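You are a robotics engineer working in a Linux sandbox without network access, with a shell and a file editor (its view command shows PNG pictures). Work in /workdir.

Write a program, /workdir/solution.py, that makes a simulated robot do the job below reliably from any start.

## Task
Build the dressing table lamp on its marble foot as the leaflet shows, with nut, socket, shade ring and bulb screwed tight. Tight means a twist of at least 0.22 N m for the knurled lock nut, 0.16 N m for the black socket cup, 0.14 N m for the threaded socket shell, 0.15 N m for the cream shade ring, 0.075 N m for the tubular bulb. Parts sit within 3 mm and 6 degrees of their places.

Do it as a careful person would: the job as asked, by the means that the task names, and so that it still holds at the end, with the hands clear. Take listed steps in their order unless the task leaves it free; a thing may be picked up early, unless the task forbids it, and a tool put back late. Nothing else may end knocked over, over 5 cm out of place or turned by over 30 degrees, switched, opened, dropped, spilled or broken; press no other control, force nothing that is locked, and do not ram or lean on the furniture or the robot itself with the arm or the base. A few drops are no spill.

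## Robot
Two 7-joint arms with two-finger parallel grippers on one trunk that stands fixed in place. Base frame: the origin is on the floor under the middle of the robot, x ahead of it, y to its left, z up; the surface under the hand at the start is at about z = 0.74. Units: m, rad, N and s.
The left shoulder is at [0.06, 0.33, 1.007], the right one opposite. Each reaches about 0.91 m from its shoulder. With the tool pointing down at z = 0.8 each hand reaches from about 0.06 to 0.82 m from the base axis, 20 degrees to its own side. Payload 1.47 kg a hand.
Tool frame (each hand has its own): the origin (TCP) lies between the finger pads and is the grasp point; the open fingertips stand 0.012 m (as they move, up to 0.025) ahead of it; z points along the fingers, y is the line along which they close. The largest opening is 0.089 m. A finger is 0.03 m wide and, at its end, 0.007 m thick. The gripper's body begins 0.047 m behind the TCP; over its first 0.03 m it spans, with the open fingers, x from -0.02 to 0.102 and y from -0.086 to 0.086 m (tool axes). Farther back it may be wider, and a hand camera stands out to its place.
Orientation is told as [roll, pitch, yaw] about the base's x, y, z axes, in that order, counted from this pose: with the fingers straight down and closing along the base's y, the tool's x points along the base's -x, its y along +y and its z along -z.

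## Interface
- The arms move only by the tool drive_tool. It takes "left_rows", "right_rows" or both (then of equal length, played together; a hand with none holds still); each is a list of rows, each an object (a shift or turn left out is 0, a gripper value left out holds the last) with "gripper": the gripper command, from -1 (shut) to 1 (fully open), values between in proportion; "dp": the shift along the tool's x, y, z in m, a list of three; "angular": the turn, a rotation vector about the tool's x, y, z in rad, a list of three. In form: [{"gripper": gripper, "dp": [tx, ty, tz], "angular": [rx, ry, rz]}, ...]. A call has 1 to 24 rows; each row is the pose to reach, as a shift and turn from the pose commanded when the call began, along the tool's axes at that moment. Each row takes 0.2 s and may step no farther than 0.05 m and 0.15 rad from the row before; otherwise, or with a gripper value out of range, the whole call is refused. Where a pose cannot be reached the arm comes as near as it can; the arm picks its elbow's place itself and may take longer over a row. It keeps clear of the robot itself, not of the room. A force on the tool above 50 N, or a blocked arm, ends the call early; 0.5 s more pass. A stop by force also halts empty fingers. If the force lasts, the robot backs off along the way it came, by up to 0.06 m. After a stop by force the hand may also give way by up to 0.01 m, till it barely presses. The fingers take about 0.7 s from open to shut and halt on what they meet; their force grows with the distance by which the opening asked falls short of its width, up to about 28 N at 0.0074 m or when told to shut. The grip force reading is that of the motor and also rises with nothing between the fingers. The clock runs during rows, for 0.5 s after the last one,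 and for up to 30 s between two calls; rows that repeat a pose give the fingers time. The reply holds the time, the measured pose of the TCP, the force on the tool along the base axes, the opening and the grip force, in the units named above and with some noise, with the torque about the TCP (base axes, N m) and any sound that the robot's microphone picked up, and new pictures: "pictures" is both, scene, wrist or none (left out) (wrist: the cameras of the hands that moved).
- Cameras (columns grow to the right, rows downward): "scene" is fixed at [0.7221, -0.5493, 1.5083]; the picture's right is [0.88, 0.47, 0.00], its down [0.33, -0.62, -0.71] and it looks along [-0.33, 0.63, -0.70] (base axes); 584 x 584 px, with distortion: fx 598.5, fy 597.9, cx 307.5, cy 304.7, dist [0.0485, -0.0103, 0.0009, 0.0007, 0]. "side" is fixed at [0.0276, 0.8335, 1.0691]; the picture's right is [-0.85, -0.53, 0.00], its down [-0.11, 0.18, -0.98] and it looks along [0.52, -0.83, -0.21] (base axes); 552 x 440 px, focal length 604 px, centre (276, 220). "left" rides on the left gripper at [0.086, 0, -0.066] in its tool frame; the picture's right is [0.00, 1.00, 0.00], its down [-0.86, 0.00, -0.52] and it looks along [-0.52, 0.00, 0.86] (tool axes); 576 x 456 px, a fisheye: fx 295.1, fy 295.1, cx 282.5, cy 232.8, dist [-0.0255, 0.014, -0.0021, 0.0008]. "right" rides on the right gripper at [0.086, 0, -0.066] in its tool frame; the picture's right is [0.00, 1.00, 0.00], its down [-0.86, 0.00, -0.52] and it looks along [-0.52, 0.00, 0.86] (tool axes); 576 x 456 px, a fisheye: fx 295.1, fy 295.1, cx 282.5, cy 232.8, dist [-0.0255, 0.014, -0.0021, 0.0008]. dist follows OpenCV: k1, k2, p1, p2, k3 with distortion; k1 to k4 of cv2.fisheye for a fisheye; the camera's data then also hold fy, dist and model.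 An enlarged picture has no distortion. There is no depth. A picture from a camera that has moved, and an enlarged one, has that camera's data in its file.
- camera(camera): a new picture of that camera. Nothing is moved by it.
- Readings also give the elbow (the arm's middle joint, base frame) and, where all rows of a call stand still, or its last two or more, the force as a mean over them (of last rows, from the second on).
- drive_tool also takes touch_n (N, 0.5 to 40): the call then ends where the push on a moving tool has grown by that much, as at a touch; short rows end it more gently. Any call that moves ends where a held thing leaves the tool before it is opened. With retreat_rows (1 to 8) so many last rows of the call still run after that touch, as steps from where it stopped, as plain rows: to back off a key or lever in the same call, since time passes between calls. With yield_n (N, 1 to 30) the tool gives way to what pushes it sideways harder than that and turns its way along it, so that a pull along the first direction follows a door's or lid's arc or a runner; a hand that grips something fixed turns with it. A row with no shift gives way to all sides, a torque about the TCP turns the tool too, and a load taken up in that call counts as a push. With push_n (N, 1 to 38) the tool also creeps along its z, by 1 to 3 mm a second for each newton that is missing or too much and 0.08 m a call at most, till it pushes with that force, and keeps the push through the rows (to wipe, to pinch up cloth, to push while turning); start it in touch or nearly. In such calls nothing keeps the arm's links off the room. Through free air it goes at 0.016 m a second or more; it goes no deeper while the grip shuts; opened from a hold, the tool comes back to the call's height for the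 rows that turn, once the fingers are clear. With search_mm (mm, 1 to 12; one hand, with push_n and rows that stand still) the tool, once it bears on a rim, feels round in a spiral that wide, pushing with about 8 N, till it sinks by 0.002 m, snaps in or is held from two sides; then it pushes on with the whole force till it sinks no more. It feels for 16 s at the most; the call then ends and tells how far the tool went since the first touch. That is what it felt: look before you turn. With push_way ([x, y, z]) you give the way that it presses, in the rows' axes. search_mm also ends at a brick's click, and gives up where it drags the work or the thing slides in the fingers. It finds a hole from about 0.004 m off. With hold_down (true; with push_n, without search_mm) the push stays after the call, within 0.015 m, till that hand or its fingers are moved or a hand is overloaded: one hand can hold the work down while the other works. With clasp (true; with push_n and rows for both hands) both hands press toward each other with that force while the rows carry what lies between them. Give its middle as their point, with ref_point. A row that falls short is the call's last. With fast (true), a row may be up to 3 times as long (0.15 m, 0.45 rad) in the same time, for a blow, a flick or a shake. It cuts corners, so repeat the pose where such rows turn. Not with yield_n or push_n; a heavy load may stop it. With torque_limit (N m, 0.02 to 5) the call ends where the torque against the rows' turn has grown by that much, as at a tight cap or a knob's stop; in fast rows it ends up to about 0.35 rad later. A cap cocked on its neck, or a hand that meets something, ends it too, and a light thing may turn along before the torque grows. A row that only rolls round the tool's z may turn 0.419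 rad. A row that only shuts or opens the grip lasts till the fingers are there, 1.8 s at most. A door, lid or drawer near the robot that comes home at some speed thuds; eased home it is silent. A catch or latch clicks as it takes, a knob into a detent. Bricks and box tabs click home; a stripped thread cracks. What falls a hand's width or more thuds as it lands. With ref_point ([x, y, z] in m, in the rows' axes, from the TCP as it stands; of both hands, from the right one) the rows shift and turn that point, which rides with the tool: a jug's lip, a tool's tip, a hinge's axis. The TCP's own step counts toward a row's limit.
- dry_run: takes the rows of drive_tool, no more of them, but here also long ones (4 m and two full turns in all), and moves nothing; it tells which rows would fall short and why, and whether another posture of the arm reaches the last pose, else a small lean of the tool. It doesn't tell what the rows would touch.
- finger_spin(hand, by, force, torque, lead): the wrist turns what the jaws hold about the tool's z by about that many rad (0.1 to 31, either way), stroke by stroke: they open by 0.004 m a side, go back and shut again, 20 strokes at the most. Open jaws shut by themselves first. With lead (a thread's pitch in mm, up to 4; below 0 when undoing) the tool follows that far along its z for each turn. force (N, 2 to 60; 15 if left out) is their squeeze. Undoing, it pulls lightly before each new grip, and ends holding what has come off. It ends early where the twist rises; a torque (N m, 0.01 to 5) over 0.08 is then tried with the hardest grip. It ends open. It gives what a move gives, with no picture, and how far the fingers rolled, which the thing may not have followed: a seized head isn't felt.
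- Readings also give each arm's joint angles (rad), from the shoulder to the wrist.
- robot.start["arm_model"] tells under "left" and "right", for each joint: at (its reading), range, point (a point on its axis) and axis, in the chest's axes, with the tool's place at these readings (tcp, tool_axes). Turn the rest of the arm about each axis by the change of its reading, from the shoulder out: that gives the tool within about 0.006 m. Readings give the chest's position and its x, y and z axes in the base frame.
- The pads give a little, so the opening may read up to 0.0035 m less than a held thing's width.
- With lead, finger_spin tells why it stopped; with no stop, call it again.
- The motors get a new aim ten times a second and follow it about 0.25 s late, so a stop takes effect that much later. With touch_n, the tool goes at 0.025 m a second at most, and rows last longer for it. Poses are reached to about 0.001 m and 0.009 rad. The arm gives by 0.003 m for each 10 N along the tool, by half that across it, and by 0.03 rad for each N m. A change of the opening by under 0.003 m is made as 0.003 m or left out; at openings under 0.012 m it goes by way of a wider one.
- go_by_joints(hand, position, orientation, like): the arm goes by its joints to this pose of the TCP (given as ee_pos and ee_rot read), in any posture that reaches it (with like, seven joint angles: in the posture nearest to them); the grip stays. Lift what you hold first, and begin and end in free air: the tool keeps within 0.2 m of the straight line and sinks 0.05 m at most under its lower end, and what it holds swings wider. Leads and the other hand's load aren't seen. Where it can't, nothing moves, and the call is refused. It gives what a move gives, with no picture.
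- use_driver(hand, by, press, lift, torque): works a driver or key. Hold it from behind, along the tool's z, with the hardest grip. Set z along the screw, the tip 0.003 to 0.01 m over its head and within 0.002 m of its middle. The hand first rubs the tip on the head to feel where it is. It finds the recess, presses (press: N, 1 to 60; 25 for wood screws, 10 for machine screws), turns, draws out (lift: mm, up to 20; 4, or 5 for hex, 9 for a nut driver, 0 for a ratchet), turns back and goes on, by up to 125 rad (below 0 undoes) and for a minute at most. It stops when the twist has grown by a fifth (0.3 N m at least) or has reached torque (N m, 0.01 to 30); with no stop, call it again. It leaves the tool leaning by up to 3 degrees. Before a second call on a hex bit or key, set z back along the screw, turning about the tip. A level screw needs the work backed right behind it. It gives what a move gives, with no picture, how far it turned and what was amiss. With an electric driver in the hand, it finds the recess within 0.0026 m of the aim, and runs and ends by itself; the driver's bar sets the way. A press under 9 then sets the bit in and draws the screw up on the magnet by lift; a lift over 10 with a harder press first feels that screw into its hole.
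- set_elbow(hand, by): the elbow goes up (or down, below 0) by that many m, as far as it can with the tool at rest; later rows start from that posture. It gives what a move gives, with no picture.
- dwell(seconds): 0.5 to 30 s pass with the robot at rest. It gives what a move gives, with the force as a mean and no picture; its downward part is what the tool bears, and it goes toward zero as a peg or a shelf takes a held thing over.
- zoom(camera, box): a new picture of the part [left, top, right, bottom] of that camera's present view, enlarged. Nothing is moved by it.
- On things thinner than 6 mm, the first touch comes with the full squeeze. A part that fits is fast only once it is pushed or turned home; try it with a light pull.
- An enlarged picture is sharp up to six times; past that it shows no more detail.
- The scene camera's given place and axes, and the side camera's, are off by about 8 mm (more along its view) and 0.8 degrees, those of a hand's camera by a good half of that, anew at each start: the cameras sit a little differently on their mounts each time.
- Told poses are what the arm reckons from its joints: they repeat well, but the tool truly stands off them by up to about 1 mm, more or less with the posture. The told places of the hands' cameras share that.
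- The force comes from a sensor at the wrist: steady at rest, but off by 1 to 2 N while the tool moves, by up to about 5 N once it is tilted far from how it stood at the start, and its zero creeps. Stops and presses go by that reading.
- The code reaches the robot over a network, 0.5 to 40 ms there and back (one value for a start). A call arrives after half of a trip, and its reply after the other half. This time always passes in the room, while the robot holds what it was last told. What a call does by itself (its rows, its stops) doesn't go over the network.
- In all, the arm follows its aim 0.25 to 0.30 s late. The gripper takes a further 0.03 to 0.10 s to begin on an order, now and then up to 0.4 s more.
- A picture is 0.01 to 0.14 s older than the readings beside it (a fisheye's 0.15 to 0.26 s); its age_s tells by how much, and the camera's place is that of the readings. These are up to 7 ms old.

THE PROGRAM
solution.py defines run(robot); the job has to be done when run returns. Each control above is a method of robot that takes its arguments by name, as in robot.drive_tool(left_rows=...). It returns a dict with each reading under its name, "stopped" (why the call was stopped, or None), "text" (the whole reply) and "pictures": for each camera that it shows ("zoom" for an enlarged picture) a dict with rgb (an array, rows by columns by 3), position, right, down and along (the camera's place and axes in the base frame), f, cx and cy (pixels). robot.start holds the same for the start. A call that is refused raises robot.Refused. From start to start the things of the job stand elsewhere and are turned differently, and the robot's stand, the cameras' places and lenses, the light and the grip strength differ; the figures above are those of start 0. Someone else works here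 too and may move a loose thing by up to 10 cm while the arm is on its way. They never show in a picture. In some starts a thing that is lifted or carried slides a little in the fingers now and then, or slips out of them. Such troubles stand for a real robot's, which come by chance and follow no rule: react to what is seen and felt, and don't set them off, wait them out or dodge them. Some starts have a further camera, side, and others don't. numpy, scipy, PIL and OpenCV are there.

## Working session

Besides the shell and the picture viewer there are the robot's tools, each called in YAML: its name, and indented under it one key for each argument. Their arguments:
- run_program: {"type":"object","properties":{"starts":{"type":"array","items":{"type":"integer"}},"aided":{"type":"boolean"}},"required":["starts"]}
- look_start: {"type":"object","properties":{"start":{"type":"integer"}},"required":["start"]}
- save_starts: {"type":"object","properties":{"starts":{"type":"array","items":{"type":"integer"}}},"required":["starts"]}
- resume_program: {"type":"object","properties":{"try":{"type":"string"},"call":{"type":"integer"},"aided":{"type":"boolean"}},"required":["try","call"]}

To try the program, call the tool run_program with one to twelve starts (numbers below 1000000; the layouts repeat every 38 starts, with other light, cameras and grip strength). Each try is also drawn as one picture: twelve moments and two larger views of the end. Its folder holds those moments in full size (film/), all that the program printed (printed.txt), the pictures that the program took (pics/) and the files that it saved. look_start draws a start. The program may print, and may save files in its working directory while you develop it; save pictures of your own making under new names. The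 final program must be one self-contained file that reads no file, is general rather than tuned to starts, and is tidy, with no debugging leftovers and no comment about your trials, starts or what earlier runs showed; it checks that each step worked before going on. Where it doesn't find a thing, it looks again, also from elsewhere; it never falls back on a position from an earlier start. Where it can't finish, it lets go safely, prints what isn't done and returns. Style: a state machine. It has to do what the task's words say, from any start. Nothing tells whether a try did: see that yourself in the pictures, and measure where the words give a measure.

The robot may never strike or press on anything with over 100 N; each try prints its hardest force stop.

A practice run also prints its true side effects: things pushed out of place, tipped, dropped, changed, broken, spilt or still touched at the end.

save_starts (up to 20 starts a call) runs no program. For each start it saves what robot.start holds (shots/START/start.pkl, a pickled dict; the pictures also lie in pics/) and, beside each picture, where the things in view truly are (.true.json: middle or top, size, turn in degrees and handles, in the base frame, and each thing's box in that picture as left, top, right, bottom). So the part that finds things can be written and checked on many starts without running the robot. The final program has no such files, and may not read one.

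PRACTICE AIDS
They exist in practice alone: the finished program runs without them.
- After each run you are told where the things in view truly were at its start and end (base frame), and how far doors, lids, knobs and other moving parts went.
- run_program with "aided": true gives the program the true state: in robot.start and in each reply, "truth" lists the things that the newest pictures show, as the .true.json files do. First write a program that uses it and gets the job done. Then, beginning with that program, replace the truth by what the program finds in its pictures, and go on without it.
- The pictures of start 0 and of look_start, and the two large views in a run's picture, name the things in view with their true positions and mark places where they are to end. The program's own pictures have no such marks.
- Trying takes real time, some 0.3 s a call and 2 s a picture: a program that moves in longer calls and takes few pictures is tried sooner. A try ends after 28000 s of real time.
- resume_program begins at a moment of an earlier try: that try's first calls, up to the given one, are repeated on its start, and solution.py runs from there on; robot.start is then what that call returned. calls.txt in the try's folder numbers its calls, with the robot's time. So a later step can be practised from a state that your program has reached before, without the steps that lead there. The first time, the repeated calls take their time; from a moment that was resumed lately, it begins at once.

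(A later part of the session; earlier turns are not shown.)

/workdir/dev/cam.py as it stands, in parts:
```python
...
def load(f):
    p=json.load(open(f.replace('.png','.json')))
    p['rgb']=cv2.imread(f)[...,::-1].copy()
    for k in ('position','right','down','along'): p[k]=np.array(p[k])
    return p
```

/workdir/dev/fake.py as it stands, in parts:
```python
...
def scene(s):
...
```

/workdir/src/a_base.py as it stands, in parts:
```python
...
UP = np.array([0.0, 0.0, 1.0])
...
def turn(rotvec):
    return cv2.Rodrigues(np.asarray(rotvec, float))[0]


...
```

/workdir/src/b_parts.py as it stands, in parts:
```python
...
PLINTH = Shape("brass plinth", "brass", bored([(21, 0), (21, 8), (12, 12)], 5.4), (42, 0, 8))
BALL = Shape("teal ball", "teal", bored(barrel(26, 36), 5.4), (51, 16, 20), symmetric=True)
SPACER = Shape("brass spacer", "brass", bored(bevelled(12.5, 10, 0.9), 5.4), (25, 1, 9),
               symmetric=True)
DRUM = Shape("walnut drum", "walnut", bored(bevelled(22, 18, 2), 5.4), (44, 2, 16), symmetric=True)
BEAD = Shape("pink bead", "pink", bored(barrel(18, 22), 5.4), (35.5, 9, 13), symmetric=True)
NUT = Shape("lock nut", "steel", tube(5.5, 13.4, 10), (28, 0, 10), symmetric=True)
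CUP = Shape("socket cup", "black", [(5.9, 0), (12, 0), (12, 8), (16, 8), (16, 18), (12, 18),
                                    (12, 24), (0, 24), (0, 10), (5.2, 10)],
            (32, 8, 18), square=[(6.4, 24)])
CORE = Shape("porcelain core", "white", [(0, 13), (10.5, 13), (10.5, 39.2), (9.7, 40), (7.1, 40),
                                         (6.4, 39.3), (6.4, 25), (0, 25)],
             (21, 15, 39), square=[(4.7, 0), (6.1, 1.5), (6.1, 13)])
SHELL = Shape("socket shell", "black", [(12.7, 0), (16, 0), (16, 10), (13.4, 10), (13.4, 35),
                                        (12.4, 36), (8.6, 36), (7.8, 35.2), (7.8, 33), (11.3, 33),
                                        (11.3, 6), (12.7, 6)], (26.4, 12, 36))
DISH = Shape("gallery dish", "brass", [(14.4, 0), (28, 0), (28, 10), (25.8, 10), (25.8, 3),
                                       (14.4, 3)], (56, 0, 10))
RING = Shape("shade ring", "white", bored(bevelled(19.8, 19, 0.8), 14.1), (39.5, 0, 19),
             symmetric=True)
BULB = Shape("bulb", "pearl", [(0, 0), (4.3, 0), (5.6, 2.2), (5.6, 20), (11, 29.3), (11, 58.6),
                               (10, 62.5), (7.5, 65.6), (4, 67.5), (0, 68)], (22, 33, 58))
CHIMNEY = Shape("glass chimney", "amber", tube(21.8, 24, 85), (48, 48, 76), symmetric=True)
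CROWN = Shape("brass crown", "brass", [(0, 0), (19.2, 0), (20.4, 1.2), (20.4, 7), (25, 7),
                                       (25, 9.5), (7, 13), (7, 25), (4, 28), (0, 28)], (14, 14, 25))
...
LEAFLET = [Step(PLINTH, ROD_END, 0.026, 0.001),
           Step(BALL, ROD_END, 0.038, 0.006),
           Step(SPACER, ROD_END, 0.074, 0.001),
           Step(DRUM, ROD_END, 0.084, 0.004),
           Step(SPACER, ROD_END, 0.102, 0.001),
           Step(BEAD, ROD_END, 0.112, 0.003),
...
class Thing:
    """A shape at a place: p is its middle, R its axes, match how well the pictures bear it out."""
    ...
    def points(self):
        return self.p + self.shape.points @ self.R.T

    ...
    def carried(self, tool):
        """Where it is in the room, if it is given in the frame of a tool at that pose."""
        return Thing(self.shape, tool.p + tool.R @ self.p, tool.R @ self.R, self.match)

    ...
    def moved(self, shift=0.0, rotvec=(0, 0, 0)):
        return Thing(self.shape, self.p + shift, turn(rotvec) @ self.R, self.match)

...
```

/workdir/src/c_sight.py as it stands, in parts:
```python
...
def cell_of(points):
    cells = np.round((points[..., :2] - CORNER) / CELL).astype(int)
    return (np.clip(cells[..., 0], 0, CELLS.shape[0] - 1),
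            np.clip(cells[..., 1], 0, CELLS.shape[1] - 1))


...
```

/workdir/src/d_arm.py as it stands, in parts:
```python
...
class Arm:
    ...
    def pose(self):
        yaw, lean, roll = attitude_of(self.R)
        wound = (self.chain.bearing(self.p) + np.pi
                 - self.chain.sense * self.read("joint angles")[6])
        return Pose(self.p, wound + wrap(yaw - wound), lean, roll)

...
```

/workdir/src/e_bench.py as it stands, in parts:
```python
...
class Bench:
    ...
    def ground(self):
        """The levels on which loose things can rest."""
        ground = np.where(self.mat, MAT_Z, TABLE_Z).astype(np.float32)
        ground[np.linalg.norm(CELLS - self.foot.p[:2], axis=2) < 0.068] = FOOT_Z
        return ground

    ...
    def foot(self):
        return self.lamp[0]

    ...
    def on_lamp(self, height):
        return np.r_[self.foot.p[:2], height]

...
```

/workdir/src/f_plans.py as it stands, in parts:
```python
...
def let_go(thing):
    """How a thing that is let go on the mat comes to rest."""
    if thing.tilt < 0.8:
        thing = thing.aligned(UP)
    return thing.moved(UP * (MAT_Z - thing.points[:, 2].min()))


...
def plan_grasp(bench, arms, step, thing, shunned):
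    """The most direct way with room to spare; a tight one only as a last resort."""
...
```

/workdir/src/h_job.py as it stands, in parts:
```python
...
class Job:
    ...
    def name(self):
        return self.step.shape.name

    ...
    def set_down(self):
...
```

```bash
cd /workdir; sed -n 1,215p src/b_parts.py; cat dev/t14.py
```

```text
# ---------------------------------------------------------------- shapes of the things

class Shape:
    """A turned shape: an outline of (radius, height) in mm, anticlockwise, and maybe a square.

    The grip is (width, low, high) in mm: the band that the fingers may close on.
    The square lists (half width, height) in mm, upwards along a peg, or once for a socket's mouth.
    The shape's own frame has its origin on the axis at half its height.
    """

    CELL = 0.0004

    def __init__(self, name, colour, outline, grip=(0, 0, 0), square=None, symmetric=False):
        self.name, self.colour, self.symmetric = name, colour, symmetric
        self.outline = np.array(outline, float) / 1000
        self.radius, self.height = self.outline.max(axis=0)
        self.outline[:, 1] -= self.height / 2
        self.square = square and np.array(square) / 1000 - [0, self.height / 2]
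        self.width, self.band = grip[0] / 1000, np.array(grip[1:]) / 1000 - self.height / 2
        self.size = np.hypot(self.radius, self.height / 2)
        self.is_squat = self.height < self.radius
        run = np.roll(self.outline, -1, axis=0) - self.outline
        self.normals = unit(run[:, ::-1] * [1, -1])
        self.sharp = np.sum(self.normals * np.roll(self.normals, 1, axis=0), axis=1) < 0.82
        self.solid = self._raster()
        around = np.linspace(0, 2 * np.pi, 36, endpoint=False)
        rings = [self._at(r, z, around) for r, z in self.outline]
        self.pieces = [np.vstack(pair) for pair in zip(rings, rings[1:] + rings[:1])]
        counts = np.maximum(np.abs(run[:, 0]) / 0.0035, run[:, 1] / 0.008).astype(int)
        rings += [self._at(*(start + share * way), around)
                  for start, way, count in zip(self.outline, run, counts)
                  for share in np.linspace(0, 1, count)[1:-1]]
        if self.square is not None:
            corners = np.pi / 4 + np.arange(4) * np.pi / 2
            self.corners = [self._at(half * np.sqrt(2), z, corners) for half, z in self.square]
            self.pieces.append(np.vstack(self.corners))
            rings += self.corners
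        self.points = np.vstack(rings)

    @staticmethod
    def _at(r, z, angle):
        return np.stack(np.broadcast_arrays(r * np.cos(angle), r * np.sin(angle), z), axis=-1)

    def _raster(self):
        solid = np.zeros((int(self.height / self.CELL) + 5, int(self.radius / self.CELL) + 5),
                         np.uint8)
        cells = (self.outline + [0, self.height / 2]) / self.CELL + [0, 2]
        cv2.fillPoly(solid, [np.round(cells * 8).astype(np.int32)], 1, shift=3)
        return cv2.erode(solid, np.ones((3, 3), np.uint8)) > 0

    def blocks(self, points, eye):
        """Which points it hides from the eye."""
        way = unit(eye - points)
        hidden = np.linalg.norm(np.cross(points, way), axis=1) < self.size
        points, way = points[hidden], way[hidden]
        start = np.maximum(-np.sum(points * way, axis=1, keepdims=True) - self.size, 0.0008)
        steps = start + np.arange(0, 2 * self.size, 0.0007)
        walk = points[:, None] + steps[..., None] * way[:, None]
        rows = np.round((walk[..., 2] + self.height / 2) / self.CELL + 2).astype(int)
        columns = np.round(np.hypot(walk[..., 0], walk[..., 1]) / self.CELL).astype(int)
        hidden[hidden] = self.solid[np.clip(rows, 0, len(self.solid) - 1),
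                                    np.minimum(columns, self.solid.shape[1] - 1)].any(axis=1)
        return hidden

    def _square_edges(self, eye):
        """The ends of the square's edges that face the eye, and whether they are on an outline."""
        first = self.corners[0]
        if len(self.corners) == 1:
            yield from ((first[i - 1], first[i], True) for i in range(4))
        below = [eye[2] < first[0, 2]] * 4
        for low, high in zip(self.corners, self.corners[1:]):
            flanks = [np.cross(low[i] - low[i - 1], high[i] - low[i]) @ (eye - low[i]) > 0
                      for i in range(4)]
            for i in range(4):
                if flanks[i] or below[i]:
                    yield low[i - 1], low[i], flanks[i] != below[i]
                if flanks[i] or flanks[(i + 1) % 4]:
                    yield low[i], high[i], flanks[i] != flanks[(i + 1) % 4]
            below = flanks

    def edges(self, eye, spacing):
        """Points on the edges seen from eye: places, directions, and which lie on an outline."""
        places, directions, outer = [], [], []

        def line(a, b, is_outer):
            n = int(np.linalg.norm(b - a) / spacing + 0.5)
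            places.append(a + (np.arange(n)[:, None] + 0.5) / max(n, 1) * (b - a))
            directions.append(np.tile(unit(b - a), (n, 1)))
            outer.append(np.full(n, is_outer))

        far, side = np.hypot(eye[0], eye[1]) + 1e-9, np.arctan2(eye[1], eye[0])
        for i, (r, z) in enumerate(self.outline):
            (nr, nz), end = self.normals[i], self.outline[(i + 1) % len(self.outline)]
            grazing = (nr * r - nz * (eye[2] - z)) / (nr * far) if abs(nr) > 1e-6 else 2.0
            if abs(grazing) < 1 and nr > 0:
                for angle in side + np.arccos(grazing) * np.array([1, -1]):
                    line(self._at(r, z, angle), self._at(*end, angle), True)
            angle = side + np.linspace(0, 2 * np.pi, int(2 * np.pi * r / spacing), endpoint=False)
            facing = [n[0] * (far * np.cos(angle - side) - r) + n[1] * (eye[2] - z) > 0
                      for n in self.normals[[i - 1, i]]]
            rim = facing[0] != facing[1]
            keep = rim | (facing[0] & self.sharp[i])
            places.append(self._at(r, z, angle[keep]))
            directions.append(self._at(1, 0, angle[keep] + np.pi / 2))
            outer.append(rim[keep])
        if self.square is not None:
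            for a, b, is_outer in self._square_edges(eye):
                line(a, b, is_outer)
        places, directions, outer = map(np.concatenate, (places, directions, outer))
        seen = ~self.blocks(places, eye)
        return places[seen], directions[seen], outer[seen]


def bored(wall, bore):
    """An outline made of an outer wall, from bottom to top, and a countersunk bore."""
    top = wall[-1][1]
    return [(bore + 0.9, 0), *wall, (bore + 0.9, top), (bore, top - 0.9), (bore, 0.9)]


def tube(bore, radius, height):
    return [(bore, 0), (radius, 0), (radius, height), (bore, height)]


def barrel(radius, height):
    rise = np.arcsin(height / 2 / radius) * np.linspace(-1, 1, 9)
    return [(radius * np.cos(a), height / 2 + radius * np.sin(a)) for a in rise]


def bevelled(radius, height, bevel):
    return [(radius - bevel, 0), (radius, bevel), (radius, height - bevel), (radius - bevel, height)]


FOOT = Shape("marble foot", "white", [(0, 0), (70, 0), (70, 23), (67, 26), (5, 26), (5, 151.5),
                                      (3.7, 153), (0, 153)])
ROD_END = Shape("rod's end", "steel", [(0, 0), (5, 0), (5, 20.5), (3.7, 22), (0, 22)])
PLINTH = Shape("brass plinth", "brass", bored([(21, 0), (21, 8), (12, 12)], 5.4), (42, 0, 8))
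BALL = Shape("teal ball", "teal", bored(barrel(26, 36), 5.4), (51, 16, 20), symmetric=True)
SPACER = Shape("brass spacer", "brass", bored(bevelled(12.5, 10, 0.9), 5.4), (25, 1, 9),
               symmetric=True)
DRUM = Shape("walnut drum", "walnut", bored(bevelled(22, 18, 2), 5.4), (44, 2, 16), symmetric=True)
BEAD = Shape("pink bead", "pink", bored(barrel(18, 22), 5.4), (35.5, 9, 13), symmetric=True)
NUT = Shape("lock nut", "steel", tube(5.5, 13.4, 10), (28, 0, 10), symmetric=True)
CUP = Shape("socket cup", "black", [(5.9, 0), (12, 0), (12, 8), (16, 8), (16, 18), (12, 18),
                                    (12, 24), (0, 24), (0, 10), (5.2, 10)],
            (32, 8, 18), square=[(6.4, 24)])
CORE = Shape("porcelain core", "white", [(0, 13), (10.5, 13), (10.5, 39.2), (9.7, 40), (7.1, 40),
                                         (6.4, 39.3), (6.4, 25), (0, 25)],
             (21, 15, 39), square=[(4.7, 0), (6.1, 1.5), (6.1, 13)])
SHELL = Shape("socket shell", "black", [(12.7, 0), (16, 0), (16, 10), (13.4, 10), (13.4, 35),
                                        (12.4, 36), (8.6, 36), (7.8, 35.2), (7.8, 33), (11.3, 33),
                                        (11.3, 6), (12.7, 6)], (26.4, 12, 36))
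DISH = Shape("gallery dish", "brass", [(14.4, 0), (28, 0), (28, 10), (25.8, 10), (25.8, 3),
                                       (14.4, 3)], (56, 0, 10))
RING = Shape("shade ring", "white", bored(bevelled(19.8, 19, 0.8), 14.1), (39.5, 0, 19),
             symmetric=True)
BULB = Shape("bulb", "pearl", [(0, 0), (4.3, 0), (5.6, 2.2), (5.6, 20), (11, 29.3), (11, 58.6),
                               (10, 62.5), (7.5, 65.6), (4, 67.5), (0, 68)], (22, 33, 58))
CHIMNEY = Shape("glass chimney", "amber", tube(21.8, 24, 85), (48, 48, 76), symmetric=True)
CROWN = Shape("brass crown", "brass", [(0, 0), (19.2, 0), (20.4, 1.2), (20.4, 7), (25, 7),
                                       (25, 9.5), (7, 13), (7, 25), (4, 28), (0, 28)], (14, 14, 25))
WIDE_STAND = Shape("wide stand", "beech", tube(9, 16.1, 11), symmetric=True)
SLIM_STAND = Shape("slim stand", "beech", tube(6.5, 13, 15), symmetric=True)


@dataclass(frozen=True)
class Thread:
    """A thread's lead in m, the turns that it takes, and the twist to tighten it with in N m."""
    lead: float
    turns: float
    torque: float


@dataclass(frozen=True, eq=False)
class Step:
    """A step of the leaflet, in m.

    The part goes onto the shape that centres it, till its underside is at seat above the mat.
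    The fingertips stay at least tips above its underside. It may be set off centre by play.
    """
    shape: Shape
    onto: Shape
    seat: float
    tips: float
    thread: Thread = None
    play: float = 0.0

    @property
    def home(self):
        """The height of the part's middle in the finished lamp."""
        return MAT_Z + self.seat + self.shape.height / 2

    @property
    def rest(self):
        """The height of the part's middle once it is put on, before any screwing."""
        return self.home + (self.thread.lead * self.thread.turns if self.thread else 0)


LEAFLET = [Step(PLINTH, ROD_END, 0.026, 0.001),
           Step(BALL, ROD_END, 0.038, 0.006),
           Step(SPACER, ROD_END, 0.074, 0.001),
           Step(DRUM, ROD_END, 0.084, 0.004),
           Step(SPACER, ROD_END, 0.102, 0.001),
           Step(BEAD, ROD_END, 0.112, 0.003),
           Step(NUT, ROD_END, 0.134, 0.001, Thread(0.001, 6, 0.27)),
           Step(CUP, ROD_END, 0.145, 0.008, Thread(0.001, 3, 0.2)),
           Step(CORE, CUP, 0.156, 0.015),
           Step(SHELL, CORE, 0.164, 0.012, Thread(0.0015, 3, 0.175)),
           Step(DISH, SHELL, 0.174, 0.001),
           Step(RING, SHELL, 0.177, 0.01, Thread(0.002, 3, 0.185)),
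           Step(BULB, RING, 0.181, 0.034, Thread(0.0025, 2, 0.095)),
           Step(CHIMNEY, DISH, 0.177, 0.05, play=0.0008),
           Step(CROWN, CHIMNEY, 0.255, 0.0145, play=0.0008)]
STANDS = [WIDE_STAND, SLIM_STAND]
from fake import *
for s in map(int,sys.argv[1:]):
    arms,B=scene(s); out=[]; t0=time.time()
    for st in LEAFLET:
        c=[t for t in B.things if t.shape is st.shape]
        if not c: out.append(st.shape.name.split()[-1]+'?'); continue
        th=c[0]; txt=st.shape.name.split()[-1]
        for k in range(4):
            t1=time.time()
            g=plan_grasp(B,arms,st,th,[])
            if g is None: txt+=' FAIL tilt%d %s'%(np.degrees(th.tilt),th.p); break
            dt=time.time()-t1
            if st.shape is CROWN and not g.set_down: break
            if g.set_down or round(g.pose.lean,2) not in(0,.55,.64) or g.opening<st.shape.width+.0159 or dt>2: txt+=' [%s t%d l%.2f r%.2f f%.1f o%d%s %.1fs]'%(g.arm.side[0],np.degrees(th.tilt),g.pose.lean,g.pose.roll,1000*firmness(g.load),1000*(g.opening-st.shape.width),'>%.2f'%g.set_down.lean if g.set_down else '',dt)
            if not g.set_down: break
            B.things.remove(th); th=let_go(g.load.carried(g.set_down)); B.things.append(th)
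        B.things.remove(th); B.lamp.append(Thing(st.shape,np.r_[B.lamp[0].p[:2],MAT_Z+st.seat+st.shape.height/2]))
        if ' ' in txt: out.append(txt)
    print(s,'%.0fs'%(time.time()-t0),'; '.join(out),flush=True)
```

```bash
cd /workdir; sed -n 215,371p src/b_parts.py; cat src/c_tell.py; sed -n 676,690p runs/022_start32/log.txt | cut -c1-250
```

```text
STANDS = [WIDE_STAND, SLIM_STAND]


@dataclass(eq=False)
class Thing:
    """A shape at a place: p is its middle, R its axes, match how well the pictures bear it out."""
    shape: Shape
    p: np.ndarray
    R: np.ndarray = field(default_factory=lambda: np.eye(3))
    match: float = 0.0

    @property
    def axis(self):
        """Its upward axis; either end may count as the top of a symmetric thing."""
        return self.R[:, 2] * (-1 if self.shape.symmetric and self.R[2, 2] < 0 else 1)

    @property
    def tilt(self):
        return np.arccos(np.clip(self.axis[2], -1, 1))

    @property
    def is_flat(self):
        """Whether it stands level on one of its ends."""
        return abs(self.R[2, 2]) > 0.997

    @property
    def points(self):
        return self.p + self.shape.points @ self.R.T

    @property
    def pieces(self):
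        """Sets of points whose convex hulls make it up."""
        return [self.p + piece @ self.R.T for piece in self.shape.pieces]

    def overlaps(self, other):
        return np.linalg.norm((self.p - other.p)[:2]) < max(self.shape.radius, other.shape.radius)

    def carried(self, tool):
        """Where it is in the room, if it is given in the frame of a tool at that pose."""
        return Thing(self.shape, tool.p + tool.R @ self.p, tool.R @ self.R, self.match)

    def seen_from(self, tool):
        return Thing(self.shape, (self.p - tool.p) @ tool.R, tool.R.T @ self.R, self.match)

    def moved(self, shift=0.0, rotvec=(0, 0, 0)):
        return Thing(self.shape, self.p + shift, turn(rotvec) @ self.R, self.match)

    def aligned(self, axis):
        """Turned by the least angle till its own z runs along the axis."""
        return Thing(self.shape, self.p, frame_about(axis, self.R[:, 0]), self.match)

    def edges(self, view, spacing):
        places, directions, outer = self.shape.edges((view.p - self.p) @ self.R, spacing)
        return self.p + places @ self.R.T, directions @ self.R.T, outer

    def blocks(self, points, eye):
        return self.shape.blocks((points - self.p) @ self.R, (eye - self.p) @ self.R)

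    def cover(self, view):
        """The pixels that it covers, holes included."""
        mask = np.zeros(view.rgb.shape[:2], np.uint8)
        for piece in self.pieces:
            pixels = np.clip(view.project(piece), -4000, 4000)
            cv2.fillConvexPoly(mask, cv2.convexHull(np.round(pixels).astype(np.int32)), 1)
        return mask > 0


# ---------------------------------------------------------------- fitting shapes to edges

class EdgeTrace:
    """What a picture shows across each edge of a thing, within reach (m) to either side."""

    def __init__(self, thing, view, reach, others=()):
        places, directions, outer = thing.edges(view, max(0.0012, thing.shape.size / 22))
        pixels = view.project(places)
        keep = view.shows(places, others)
        self.share_seen = keep.mean()
        self.places, pixels = places[keep], pixels[keep]
        along = view.project(self.places + 1e-4 * directions[keep]) - pixels
        self.scale = view.f[0] / np.linalg.norm(thing.p - view.p)
        self.weight = (np.where(outer[keep], 1.0, 0.5)
                       * np.minimum(np.linalg.norm(along, axis=1) / (0.5e-4 * self.scale), 1.0))
        along = unit(along)
        normal = along[:, ::-1] * [1, -1]
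        self.slope = np.stack([np.sum((view.project(self.places + 1e-4 * e) - pixels) * normal, 1)
                               for e in np.eye(3)], axis=1) / (1e-4 * self.scale)
        grain = max(0.7, 0.00012 * self.scale)
        steps = grain * np.arange(-int(reach * self.scale / grain) - 3,
                                  int(reach * self.scale / grain) + 4)
        self.offsets = steps[2:-2] / self.scale
        self.strength = np.zeros((len(pixels), len(self.offsets)))
        self.peaks = np.zeros_like(self.strength) + self.offsets
        if len(pixels):
            self._read(view, pixels[:, None] + steps[:, None] * normal[:, None],
                       2 * grain * along[:, None])

    def _read(self, view, grid, along):
        left, middle, right = (
            cv2.remap(view.tones, (grid + k * along).astype(np.float32), None, cv2.INTER_LINEAR,
                      borderMode=cv2.BORDER_REPLICATE) for k in (-1, 0, 1))
        tones = (left + middle + right) / 3
        step = np.linalg.norm(tones[:, 2:] - tones[:, :-2], axis=2)
        skew = np.linalg.norm(right - left, axis=2)[:, 2:-2] / 2
        before, at, after = step[:, :-2], step[:, 1:-1], step[:, 2:]
        crest = (at >= before) & (at > after)
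        self.strength = crest * at ** 2 / (at ** 2 + 0.05 ** 2 + 2 * skew ** 2)
        bend = np.minimum(before - 2 * at + after, -1e-6)
        self.peaks += crest * (before - after) / (2 * bend) * (self.offsets[1] - self.offsets[0])

    def pull(self, moved, width):
        """For each edge point, where the picture's edge lies, and how much that counts."""
        near = self.strength ** 2 * np.exp(-0.5 * ((self.peaks - moved[:, None]) / width) ** 2)
        total = near.sum(axis=1) + 1e-9
        return (near * self.peaks).sum(axis=1) / total, self.weight * total / (total + 0.3)

    def match(self, width=0.0005):
        if not len(self.weight):
            return 0.0
        near = self.strength * np.exp(-0.5 * (self.peaks / width) ** 2)
        return float(np.average(near.max(axis=1), weights=self.weight + 1e-9)
                     * min(1.0, self.share_seen / 0.4))


def fit(thing, views, reach=0.004, slack=(0.02,) * 3 + (0.5,) * 3, axes=np.eye(3), others=(),
        mount_error=None):
    """Moves the thing till its edges lie on those in the views.

    slack tells how far it may well shift along and turn about the given axes.
    With mount_error, that array is fitted too, and the views are corrected by it.
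    """
    spread = np.r_[slack, [] if mount_error is None else [0.01] * 3 + [0.02] * 3]
    stiffness, gone = (0.0008 / spread) ** 2, np.zeros(len(spread))
    widths = [w for w in (0.004, 0.002, 0.001) if w < reach] + [0.0005, 0.0003]
    for width in widths:
        traces = [EdgeTrace(thing, view, 3 * width, others) for view in views]
        slopes = []
        for trace, view in zip(traces, views):
            columns = [trace.slope @ axes, np.cross(trace.places - thing.p, trace.slope) @ axes]
            if mount_error is not None:
                columns += [-trace.slope @ view.R,
                            -np.cross(trace.places - view.p, trace.slope) @ view.R]
            slopes.append(np.hstack(columns))
        jac, x = np.vstack(slopes), np.zeros(len(spread))
        for _ in range(8):
            pulls = [trace.pull(slope @ x, width) for trace, slope in zip(traces, slopes)]
            goal, weight = (np.concatenate(column) for column in zip(*pulls))
            hold = stiffness * (width / 0.0005)
            x = np.linalg.solve(jac.T @ (weight[:, None] * jac) + np.diag(hold),
                                jac.T @ (weight * goal) - hold * gone)
        gone += x
        thing = thing.moved(axes @ x[:3], axes @ x[3:6])
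        if mount_error is not None:
            mount_error += x[6:]
            for view in views:
                view.correct(mount_error)
    thing.match = np.mean([EdgeTrace(thing, view, 0.0015, others).match() for view in views])
    return thing


# ---------------------------------------------------------------- telling things apart

def axes_at(*tilts):
    """Directions about 15 degrees apart at these tilts (degrees)."""
    return [np.sin(tilt) * heading(yaw) + np.cos(tilt) * UP for tilt in np.radians(tilts)
            for yaw in np.linspace(0, 2 * np.pi, 1 + int(24 * np.sin(tilt)), endpoint=False)]


STANDING, ANY_WAY = [UP, -UP], axes_at(*range(0, 181, 15))
# Ranges, as middle and spread, of a material's hue and of its lightness against its surroundings.
GLARE = ((-0.01, -0.09, 0.95), (0.07, 0.12, 0.4))
COLOURS = {"brass": [((0.1, -0.42, 0.0), (0.17, 0.28, 2.0)), GLARE],
           "teal": [((-0.6, 0.02, 0.0), (0.35, 0.15, 2.0))],
           "walnut": [((0.15, -0.08, -0.4), (0.15, 0.12, 1.0))],
           "pink": [((0.2, 0.06, 0.2), (0.17, 0.09, 1.0))],
           "steel": [((-0.04, 0.02, 0.2), (0.11, 0.1, 2.0))],
           "black": [((-0.03, 0.02, -0.6), (0.09, 0.09, 0.9))],
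           "white": [((-0.01, -0.04, 0.25), (0.1, 0.11, 0.75))],
           "pearl": [((0.03, -0.11, 0.1), (0.13, 0.16, 0.7))],
           "amber": [((0.22, -0.37, -0.1), (0.16, 0.28, 1.0))],
           "beech": [((0.06, -0.19, 0.3), (0.09, 0.09, 1.0))]}


@lru_cache(maxsize=None)
def sketch(shape, slant, distance):
    eye = distance * np.array([np.sin(slant), 0, np.cos(slant)])
    return shape.edges(eye, max(0.002, shape.size / 12))


def resting(thing, eye, level):
    """The thing, slid along the line of sight till its lowest point is at that level."""
    sight = (eye - thing.p) / (eye - thing.p)[2]
    return thing.moved(sight * (level - thing.points[:, 2].min()))


def unsteadiness(thing, ground):
    """How deep it sinks into the ground, and how far its middle lies outside what it rests on."""
    points = thing.points
    levels = [ground[cell_of(points + 0.006 * heading(yaw))] for yaw in np.arange(4) * np.pi / 2]
    sunk = max(0.0, np.max(np.min(levels, axis=0) - points[:, 2]))
    gaps = points[:, 2] - np.max(levels, axis=0)
    support = cv2.convexHull(np.float32(1000 * points[gaps < max(gaps.min(), 0) + 0.002, :2]))
    outside = -cv2.pointPolygonTest(support, (1000 * thing.p[:2]).tolist(), True) / 1000
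    return sunk + max(0.0, gaps.min()) + max(0.0, outside)


class Search:
    """Slides sketches of shapes over a picture's edges, up to span from a point."""

    PIXEL = 0.0009
    WAYS = 8

    def __init__(self, view, point, span, size):
        self.eye, self.point = view.p, point
        self.far = np.linalg.norm(point - view.p)
        self.axes = frame_about(unit(point - view.p))
        self.span, self.size = int(span / self.PIXEL), int(1.3 * size / self.PIXEL)
        half = self.span + self.size
        grid = (np.moveaxis(np.indices((4 * half + 1,) * 2), 0, -1) / 2 - half) * self.PIXEL
        tones = cv2.remap(view.tones, view.project(point + grid @ self.axes[:, :2].T).astype(
            np.float32), None, cv2.INTER_LINEAR, borderMode=cv2.BORDER_REPLICATE)
        du, dv = np.gradient(cv2.GaussianBlur(tones, (0, 0), 0.8), axis=(0, 1))
        maps = []
        for way in np.arange(self.WAYS) * np.pi / self.WAYS:
            across = np.sum((dv * np.cos(way) - du * np.sin(way)) ** 2, axis=2)
            along = np.sum((du * np.cos(way) + dv * np.sin(way)) ** 2, axis=2)
            strength = (across / (across + 0.04 ** 2 + 4 * along)).astype(np.float32)
            maps.append(cv2.GaussianBlur(strength, (0, 0), 1.5)[::2, ::2])
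        self.windows = np.lib.stride_tricks.sliding_window_view(
            np.array(maps), (2 * self.span + 1,) * 2, axis=(1, 2))

    def place(self, shape, axis, level):
        """Where the shape fits best, with its axis that way and resting at that level."""
        back = -self.axes[:, 2]
        R = frame_about(axis, back)
        rise = level - np.min(shape.points @ R[2]) - self.point[2]
        far = self.far - rise / back[2]
        slant = np.arccos(np.clip(axis @ back, -1, 1))
        places, directions, outer = sketch(shape, round(slant * 16) / 16,
                                           1.25 ** round(np.log(far) / np.log(1.25)))
        places, directions = (v @ R.T @ self.axes for v in (places, directions))
        at = places[:, :2] / (far + places[:, 2:]) * self.far / self.PIXEL
        u, v = np.clip(np.round(at).astype(int) + self.size, 0, 2 * self.size).T
        way = np.round(np.arctan2(directions[:, 1], directions[:, 0]) * self.WAYS / np.pi)
        weight = np.where(outer, 1, 0.5).astype(np.float32)
        scores = np.tensordot(weight / weight.sum(), self.windows[way.astype(int) % self.WAYS, u, v], 1)
        shift = (np.array(np.unravel_index(scores.argmax(), scores.shape)) - self.span) * self.PIXEL
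        p = self.eye + self.axes @ np.r_[shift, self.far] * far / self.far
        return Thing(shape, p, R, float(scores.max()))


def best_spin(thing, views, others=()):
    """The thing, turned about its axis so that its square fits best."""
    if thing.shape.square is None:
        return thing
    spins = [thing.moved(0, thing.R[:, 2] * angle) for angle in np.radians(np.arange(0, 90, 6))]
    return max(spins, key=lambda spin: sum(EdgeTrace(spin, view, 0.0015, others).match()
                                           for view in views))


def refine(thing, view, level, others=()):
    """Fits a thing to one picture, on the footing that it rests at that level."""
    sight = frame_about(unit(view.p - thing.p))
    for reach in (0.004, 0.002):
        thing = resting(thing, view.p, level)
        if reach < 0.004:
            thing = best_spin(thing, [view], others)
        slack = (0.02, 0.02, 0.0002) + ((1e-5,) * 3 if thing.is_flat else (0.3,) * 3)
        thing = fit(thing, [view], reach, slack, sight, others)
        if thing.is_flat:
            thing = thing.aligned(UP * np.sign(thing.R[2, 2]))
    return thing


def off_colour(thing, view):
    """By how many spreads its colour in the picture lies outside the ranges of its material."""
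    sight = frame_about(unit(thing.p - view.p))
    across = np.linspace(-1, 1, 21) * thing.shape.size
    behind = thing.p + np.array(list(product(across, across, across[-1:]))) @ sight.T
    tones = cv2.remap(view.tones, view.project(behind)[None].astype(np.float32), None,
                      cv2.INTER_LINEAR, borderMode=cv2.BORDER_REPLICATE)[0]
    on = thing.blocks(behind, view.p)
    if on.all() or not on.any():
        return 1.0
    seen = np.r_[np.median(hue_of(tones[on]), axis=0) - view.cast,
                 np.median(tones[on, 1]) - np.median(tones[~on, 1])]
    return max(0.0, min(np.linalg.norm((seen - middle) / spread) - 1
                        for middle, spread in COLOURS[thing.shape.colour]))


def doubt(thing, view, ground):
    """What speaks against a thing whose edges fit; a plain disc or oblong fits much else."""
    is_low, facing = thing.shape.height < 0.02, abs(thing.axis @ unit(view.p - thing.p))
    is_plain = facing > 0.96 if thing.shape is BULB else is_low and facing < 0.15
    return (0.25 * off_colour(thing, view) + min(0.2, 25 * unsteadiness(thing, ground))
            + 0.08 * (is_low and thing.tilt > 1.2) + 0.25 * is_plain)


def recognise(view, point, shapes, axes, ground, others=(), span=0.03):
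    """The likeliest of these shapes near the point, each with its axis along one of the axes."""
    search = Search(view, point, span, max(shape.size for shape in shapes))
    guesses = []
    for shape in shapes:
        placed = [search.place(shape, axis, ground[cell_of(point)]) for axis in axes
                  if axis[2] > -0.01 or not shape.symmetric]
        guesses += sorted(placed, key=lambda thing: -thing.match)[:5]
    guesses.sort(key=lambda thing: 0.1 * off_colour(thing, view) - thing.match)
    found = [refine(guess, view, level, others) for guess in guesses[:4 + len(axes) // 25]
             for level in np.unique(ground[cell_of(guess.p + 1.5 * (guess.points - guess.p))])]
    for thing in found:
        thing.match -= doubt(thing, view, ground)
    return sorted(found, key=lambda thing: -thing.match)
458 t1172.0 0.0+0.7 go_by_joints r  [0.3278,0.2313,0.8951] [-0.002,-0.002,-2.017] [0.3,-0.2,-0.2] 0.0297 [1.096,0.581,0.038,1.445,-0.021,1.117,0.012]  
459 t1173.3 0.0+1.0 drive_tool r  [0.3274,0.2314,0.8204] [-0.002,-0.002,-2.016] [0.2,0.1,0.0] 0.0297 [1.093,0.67,0.044,1.525,-0.03,0.948,0.019]  
460 t 0.0+1.5 zoom r   
# examine crown p=[327.5, 231.8, 763.0] ax=[0.0, 0.0, 1.0] m=0.85 -> crown p=[327.4, 232.0, 763.0] ax=[0.0, 0.0, 1.0] m=0.88 ERR [0.4, -1.0, 0.0] tilt 0/0 yaw 56.0
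# ===== PICK brass crown troubles 0
461 t1175.7 2.5+1.2 drive_tool r  [0.3274,0.2315,0.8206] [-0.002,-0.002,-2.016] [0.1,0.1,0.1] 0.0297 [1.093,0.668,0.044,1.525,-0.03,0.948,0.019]  
462 t1177.8 0.0+1.5 drive_tool r {'touch_n': 6} [0.3274,0.2319,0.7888] [-0.002,-0.002,-2.016] [0.2,-0.1,-0.1] 0.0297 [1.091,0.719,0.045,1.538,-0.035,0.887,0.021]  
463 t1179.2 0.0+1.8 drive_tool r  [0.3273,0.232,0.7888] [-0.002,-0.002,-2.016] [-0.1,0.1,-0.1] 0.0137 [1.091,0.719,0.045,1.538,-0.035,0.887,0.021]  
464 t1180.7 0.0+1.8 drive_tool r  [0.327,0.2318,0.8206] [-0.002,-0.002,-2.016] [0.3,0.0,-0.4] 0.0137 [1.087,0.67,0.049,1.524,-0.035,0.951,0.023]  
# ===== ALIGN brass crown troubles 0
465 t1182.8 0.2+2.7 drive_tool r  [0.3273,0.2318,0.9821] [-0.002,-0.002,-2.017] [0.0,-0.3,0.3] 0.0 [1.105,0.539,0.03,1.262,-0.014,1.344,0.01] stopped in row 5 (right hand): the held thing left the tool ['heard: thud']
# !!!!! TROUBLE the brass crown has slipped out of the fingers
# ===== RECOVER brass crown troubles 1
466 t1184.0 0.0+0.9 drive_tool r  [0.3272,0.2319,0.9825] [-0.002,-0.002,-2.017] [0.2,-0.3,0.1] 0.03 [1.105,0.539,0.03,1.26,-0.014,1.344,0.01]  
467 t1185.1 0.0+0.8 drive_tool r  [0.3272,0.2319,0.9825] [-0.002,-0.002,-2.017] [0.1,-0.3,0.1] 0.03 [1.105,0.539,0.03,1.26,-0.014,1.344,0.01]  
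```

```bash
cd /workdir/dev; cat fake.py; cat > t40.py <<'EOF'
# planner for dropped parts in all resting poses
from fake import *
rng=np.random.default_rng(int(sys.argv[1]))
POSES={PLINTH:[180,90],BALL:[60,90],SPACER:[90],DRUM:[90],BEAD:[65,90],NUT:[90],CUP:[180,90],CORE:[180,90],SHELL:[180,96],DISH:[180,90],RING:[90],BULB:[90,100],CHIMNEY:[90],CROWN:[139,180]}
only=sys.argv[2:]
for s in (9,29):
  for i,st in enumerate(LEAFLET):
    if i==4 or only and st.shape.name.split()[-1] not in only: continue
    for tilt in POSES[st.shape]:
      res=[]
      for rep in range(3):
        arms,B=scene(s)
        for prev in LEAFLET[:i+1]:
            c=[t for t in B.things if t.shape is prev.shape]
            if c: B.things.remove(c[0])
            if prev is not st: B.lamp.append(Thing(prev.shape,B.on_lamp(prev.home)))
        while True:
            p=B.on_lamp(0)+np.r_[rng.uniform(-.16,.16),rng.uniform(-.32,.32),0]
            if np.linalg.norm((p-B.foot.p)[:2])>.075+st.shape.size and all(np.linalg.norm((p-t.p)[:2])>t.shape.size+st.shape.size for t in B.things): break
        th=Thing(st.shape,p,turn(UP*rng.uniform(0,6.28))@turn((0,np.radians(tilt),0)))
        th=th.moved(UP*np.max(B.ground[cell_of(th.points)]-th.points[:,2])); B.things.append(th)
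        txt=''; t0=time.time()
        for k in range(4):
            g=plan_grasp(B,arms,st,th,[])
            if g is None: txt+='FAIL(t%d %.2f,%.2f)'%(np.degrees(th.tilt),*(th.p-B.foot.p)[:2]); break
            if not g.set_down: txt+='ok'; break
            txt+='%.1f>%.1f '%(g.pose.lean,g.set_down.lean)
            B.things.remove(th); th=let_go(g.load.carried(g.set_down)); B.things.append(th)
        res.append(txt+' %.0fs'%(time.time()-t0))
      print(s,st.shape.name.split()[-1],tilt,' | '.join(res),flush=True)
EOF
export OMP_NUM_THREADS=1; timeout 550 python3 t40.py 1
```

```text
from S import *
class FakeRobot:
    class Refused(Exception): pass
    def __init__(s,st): s.start=pickle.load(open('/workdir/shots/%d/start.pkl'%st,'rb'))
def world(s):
    r=FakeRobot(s); rd=dict(r.start); arms=[Arm(r,sd,rd) for sd in('left','right')]
    for A in arms:
        h=A.home; rd[A.side+'_ee_pos']=h.p; rd[A.side+'_ee_rot']=[0,0,h.yaw]; rd[A.side+'_joint angles']=A.chain.solve(h)
    T=truth(s); B=Bench([A.chain.shoulder for A in arms]); leaf=([t for t in T if 'leaflet' in t['name']]+[None])[0]
    ft=[t for t in T if t['name'].endswith('foot')]
    return r,arms,T,B,leaf,ft
def scene(s):
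    r,arms,T,B,leaf,ft=world(s)
    if not ft:
        c=np.array([t['centre'] for t in T if 'lamp' not in t['name'] and abs(t['foot_top_z'][0]-.749)<1e-4])
        f=np.array([0.443,0.065]) if s==0 else (c.min(0)+c.max(0))[:2]/2
    else: f=np.array(ft[0]['centre'][:2])
    B.mat=np.all(np.abs(CELLS-f)<[0.149,0.309],axis=2); B.table[:]=True
    if leaf is None: leaf=dict(centre=[max(f[0]+.325,max(t['centre'][0] for t in T)+.13),f[1]+.08],yaw=-90)
    d=(CELLS-leaf['centre'][:2])@turn(UP*np.radians(leaf['yaw']))[:2,:2]
    B.bulky=np.all(np.abs(d)<[0.21,0.097],axis=2)
    B.lamp=[Thing(FOOT,np.r_[f,MAT_Z+FOOT.height/2])]
    for t in T:
        if 'lamp' in t['name']: continue
        p=np.array(t['centre']); o=p[:2]-f; k=np.argmax(np.abs(o)-[.15,.31]); out=np.zeros(3); out[k]=np.sign(o[k])
        if t['tilt'] in(90,96): out=heading(np.radians(t['yaw']))
        ax=np.cos(np.radians(t['tilt']))*UP+np.sin(np.radians(t['tilt']))*out
        th=Thing(SH[t['name'].split()[-1]],p,frame_about(ax))
        if th.is_flat: th=th.aligned(UP*np.sign(ax[2]))
        B.things.append(th.moved(UP*np.max(B.ground[cell_of(th.points)]-th.points[:,2])))
    return arms,B
9 plinth 180 0.4>-1.2 -1.0>0.2 ok 9s | 0.4>-1.2 0.1>-1.2 ok 3s | 0.4>-1.2 0.1>-1.2 ok 4s
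9 plinth 90 0.3>-1.0 ok 0s | -0.8>0.5 ok 0s | -1.0>0.2 ok 0s
9 ball 60 0.0>-1.0 ok 3s | 0.0>-1.0 ok 0s | -0.8>0.2 ok 0s
9 ball 90 -1.1>0.5 ok 0s | 0.6>-1.0 ok 0s | 0.6>-1.0 ok 0s
9 spacer 90 0.1>-1.2 ok 6s | -1.0>0.0 ok 0s | -1.0>0.2 ok 0s
9 drum 90 -1.1>0.5 ok 7s | 0.3>-1.0 ok 1s | 0.0>-1.0 ok 1s
9 bead 65 -0.9>0.2 ok 3s | 0.1>-1.0 ok 0s | 0.1>-1.0 ok 0s
9 bead 90 0.4>-1.2 ok 0s | 0.4>-1.2 ok 0s | -1.1>0.5 ok 0s
9 nut 90 0.3>-1.0 ok 5s | 0.3>-1.0 ok 0s | 0.3>-1.0 ok 0s
9 cup 180 0.4>-1.2 -1.1>0.5 ok 6s | 0.4>-1.2 -1.1>0.5 ok 1s | 0.4>-1.2 0.5>-1.1 ok 1s
9 cup 90 0.6>-1.0 ok 0s | 0.4>-1.2 ok 0s | -1.1>0.5 ok 0s
9 core 180 0.4>-1.2 -1.1>0.5 ok 6s | 0.6>-1.0 0.4>-1.2 ok 1s | -1.1>0.5 0.5>-1.1 ok 1s
9 core 90 0.5>-1.1 ok 0s | 0.6>-1.0 ok 0s | 0.4>-1.2 ok 0s
9 shell 180 FAIL(t180 0.14,-0.19) 5s | FAIL(t180 0.08,-0.09) 0s | -1.1>0.5 0.5>-1.1 ok 2s
9 shell 96 0.6>-1.1 ok 0s | -1.2>0.5 ok 0s | 0.5>-1.2 ok 1s
9 dish 180 0.4>-1.2 0.3>-1.0 ok 9s | 0.5>-1.1 0.3>-1.0 ok 1s | 0.4>-1.2 -1.0>0.2 ok 1s
9 dish 90 0.3>-1.0 ok 1s | -1.0>0.2 ok 0s | 0.2>-1.1 ok 0s
9 ring 90 0.4>-1.2 ok 7s | 0.4>-1.2 ok 1s | 0.5>-1.1 ok 1s
9 bulb 90 0.5>-1.1 ok 3s | ok 0s | 0.4>-1.2 ok 0s
9 bulb 100 0.6>-1.1 ok 0s | -0.2>0.0 ok 3s | ok 0s
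9 chimney 90 0.6>-1.0 ok 3s | -1.1>0.5 ok 0s | 0.4>-1.2 ok 0s
9 crown 139 FAIL(t139 0.12,-0.12) 5s | FAIL(t139 0.10,-0.28) 0s | FAIL(t139 0.15,0.16) 0s
9 crown 180 FAIL(t180 -0.12,-0.07) 0s | FAIL(t180 0.12,-0.05) 0s | FAIL(t180 0.14,0.08) 0s
29 plinth 180 FAIL(t179 -0.13,0.08) 4s | FAIL(t179 -0.15,0.20) 4s | -1.1>0.5 -0.9>0.4 ok 3s
29 plinth 90 -0.2>-1.2 ok 1s | 0.3>-1.0 ok 0s | -0.5>0.5 ok 0s
29 ball 60 -1.0>0.0 ok 0s | -0.2>-1.2 ok 0s | 0.5>-0.5 ok 0s
29 ball 90 0.4>-1.2 ok 0s | -1.1>0.5 ok 0s | 0.6>-1.0 ok 0s
29 spacer 90 0.2>-1.1 ok 1s | -0.8>0.2 ok 0s | 0.2>-1.1 ok 1s
29 drum 90 0.6>-1.0 ok 1s | 0.5>-1.1 ok 1s | 0.3>-0.8 ok 1s
29 bead 65 0.4>-0.8 ok 1s | 0.6>-0.5 ok 1s | 0.1>-1.0 ok 1s
29 bead 90 0.4>-1.2 ok 0s | -1.1>0.5 ok 1s | 0.0>0.0 0.5>-1.1 ok 4s
29 nut 90 0.3>-1.0 ok 0s | 0.1>-1.2 ok 0s | 0.5>-0.5 ok 1s
29 cup 180 0.4>-1.2 0.5>-1.1 ok 1s | 0.4>-1.2 0.5>-1.1 ok 1s | 0.4>-1.2 0.4>-1.2 ok 1s
29 cup 90 -1.1>0.4 ok 0s | 0.6>-1.0 ok 0s | 0.5>-1.1 ok 0s
29 core 180 -1.1>0.5 0.4>-1.2 ok 1s | 0.4>-1.2 0.4>-1.2 ok 1s | 0.6>-1.0 0.4>-1.2 ok 1s
29 core 90 -1.1>0.5 ok 0s | 0.6>-1.0 ok 0s | -1.1>0.5 ok 0s
29 shell 180 FAIL(t180 0.04,0.19) 0s | FAIL(t180 0.13,0.26) 0s | FAIL(t179 0.13,-0.05) 0s
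29 shell 96 -0.1>-0.2 0.4>-1.2 ok 1s | 0.5>-1.2 ok 0s | 0.7>-1.0 ok 0s
29 dish 180 0.4>-1.2 0.3>-1.0 ok 1s | 0.4>-1.2 0.3>-1.0 ok 1s | 0.4>-1.2 0.2>-1.1 ok 1s
29 dish 90 -0.8>0.5 ok 0s | -0.8>0.5 ok 0s | 0.1>-1.2 ok 1s
29 ring 90 0.1>-1.2 ok 1s | 0.4>-1.2 ok 1s | 0.5>-1.1 ok 1s
29 bulb 90 0.4>-1.2 ok 1s | 0.6>-1.0 ok 0s | ok 0s
29 bulb 100 ok 0s | ok 0s | 0.5>-1.2 ok 1s
29 chimney 90 0.5>-1.1 ok 0s | 0.5>-1.1 ok 0s | 0.3>-1.2 ok 0s
29 crown 139 FAIL(t139 0.14,-0.17) 0s | FAIL(t139 -0.01,0.18) 0s | FAIL(t139 0.12,0.27) 0s
29 crown 180 FAIL(t180 0.15,0.15) 0s | FAIL(t180 0.13,-0.15) 0s | FAIL(t179 -0.10,0.21) 0s
```

```bash
cd /workdir; for d in runs/017_* runs/020_* runs/021_* runs/022_*; do grep -h 'TROUBLE' $d/log.txt | cut -c17-90 | uniq -c | sed "s|^|${d##*/}|" ; done | grep -v 'no way to take\|not in sight' | cut -c1-130 | head -70; grep -h -B1 'left the tool' runs/0[12][0127]_*/log.txt | grep -v TROUBLE | cut -c1-110
```

```text
017_start0      2 the brass spacer is not where it was
017_start0      1 the porcelain core is not where it was
017_start0      1 the shade ring did not go down
017_start1      1 the porcelain core did not go down
017_start1      1 the shade ring did not go down
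017_start1      1 the shade ring has slid in the fingers
017_start18      1 the teal ball is not where it was
017_start18      1 the walnut drum did not go down
017_start18      2 the porcelain core did not go down
017_start18      1 the bulb is not where it was
017_start20     24 no free way for the right arm
017_start22      1 the brass plinth is not where it was
017_start22      1 the lock nut did not go down
017_start22      1 the shade ring did not go down
017_start3      1 the socket cup is not where it was
017_start3      1 the bulb is not where it was
017_start5      1 the socket cup is not where it was
017_start6      1 the walnut drum did not go down
017_start6      1 the lock nut did not go down
017_start6      2 the shade ring did not go down
020_start10      1 the brass spacer is not where it was
020_start10      2 the socket shell is not where it was
020_start14      1 the brass plinth has slipped out of the fingers
020_start14      1 the brass plinth is not where it was
020_start14      1 the mat and the table are not in view
020_start14      1 the lock nut is not where it was
020_start14      1 the lock nut is hard to come by
020_start14      1 the brass crown has slipped out of the fingers
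020_start2      1 the brass plinth is not where it was
020_start2      5 the hand met something on its way down to the brass crown
020_start2      1 the brass crown is hard to come by
020_start2      5 the hand met something on its way down to the brass crown
020_start2      1 the brass crown is hard to come by
020_start2      1 the hand met something on its way down to the brass crown
020_start20     11 the glass chimney is not to be made out in the hand
020_start20      5 the hand met something on its way down to the brass crown
020_start20      1 the brass crown is hard to come by
020_start20      5 the hand met something on its way down to the brass crown
020_start20      1 the brass crown is hard to come by
020_start20      1 the hand met something on its way down to the brass crown
020_start26      1 stopped in row 6 (left hand): the held thing left the tool; the commanded 
020_start26      1 the teal ball has slipped out of the fingers
020_start33      1 the lock nut is not where it was
020_start33      1 the lock nut is hard to come by
020_start33      1 the socket shell is not where it was
020_start33      5 the hand met something on its way down to the brass crown
020_start33      1 the brass crown is hard to come by
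020_start33      5 the hand met something on its way down to the brass crown
020_start33      1 the brass crown is hard to come by
020_start33      1 the hand met something on its way down to the brass crown
020_start7      1 the teal ball did not go down
020_start7      1 the teal ball has slid in the fingers
020_start7      5 the hand met something on its way down to the brass crown
020_start7      1 the brass crown is hard to come by
020_start7      5 the hand met something on its way down to the brass crown
020_start7      1 the brass crown is hard to come by
020_start7      1 the hand met something on its way down to the brass crown
021_start11      5 there is no free way for the right arm
021_start11      1 the gallery dish is hard to come by
021_start11      5 there is no free way for the right arm
021_start11      1 the gallery dish is hard to come by
021_start11     13 there is no free way for the right arm
021_start12      1 the teal ball is not where it was
021_start13      1 the fingers missed the socket shell
021_start13      1 the socket shell is not where it was
021_start15      1 the brass spacer is not where it was
021_start21      1 the fingers missed the brass spacer
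021_start21      1 the brass spacer is not where it was
021_start8      1 the pink bead has slid in the fingers
022_start25      1 the pink bead did not go down
# ===== ALIGN brass plinth troubles 0
158 t194.8 0.2+2.7 drive_tool l  [0.2474,0.0543,0.9506] [-0.002,-0.635,1.831] [-0.4,-0.4,1.0] 0.0 [0.827,0.084
--
# ===== ALIGN brass crown troubles 0
1115 t1833.6 0.2+2.1 drive_tool l  [0.5118,-0.0503,0.9842] [0.0,-0.002,-2.096] [-0.1,0.1,0.4] 0.0 [0.679,0.407
--
151 t219.1 0.0+4.3 drive_tool l  [0.2621,0.1031,0.7831] [0.0,-0.548,-2.358] [-0.3,0.2,2.7] 0.0515 [0.576,-0.01
152 t220.6 0.0+2.8 drive_tool l  [0.2622,0.1036,0.8305] [0.002,-0.548,-2.36] [0.2,-0.1,-0.4] 0.0304 [0.55,-0.1
--
# ===== ALIGN brass crown troubles 0
465 t1182.8 0.2+2.7 drive_tool r  [0.3273,0.2318,0.9821] [-0.002,-0.002,-2.017] [0.0,-0.3,0.3] 0.0 [1.105,0.53
--
88 t120.0 0.0+3.3 drive_tool l  [0.4002,0.2536,0.7781] [-0.002,-0.641,3.138] [-0.4,0.2,0.5] 0.042 [0.159,0.424
89 t121.3 0.0+2.0 drive_tool l  [0.4005,0.2539,0.8084] [-0.002,-0.637,3.138] [-0.2,0.5,0.6] 0.0079 [0.157,0.35
```

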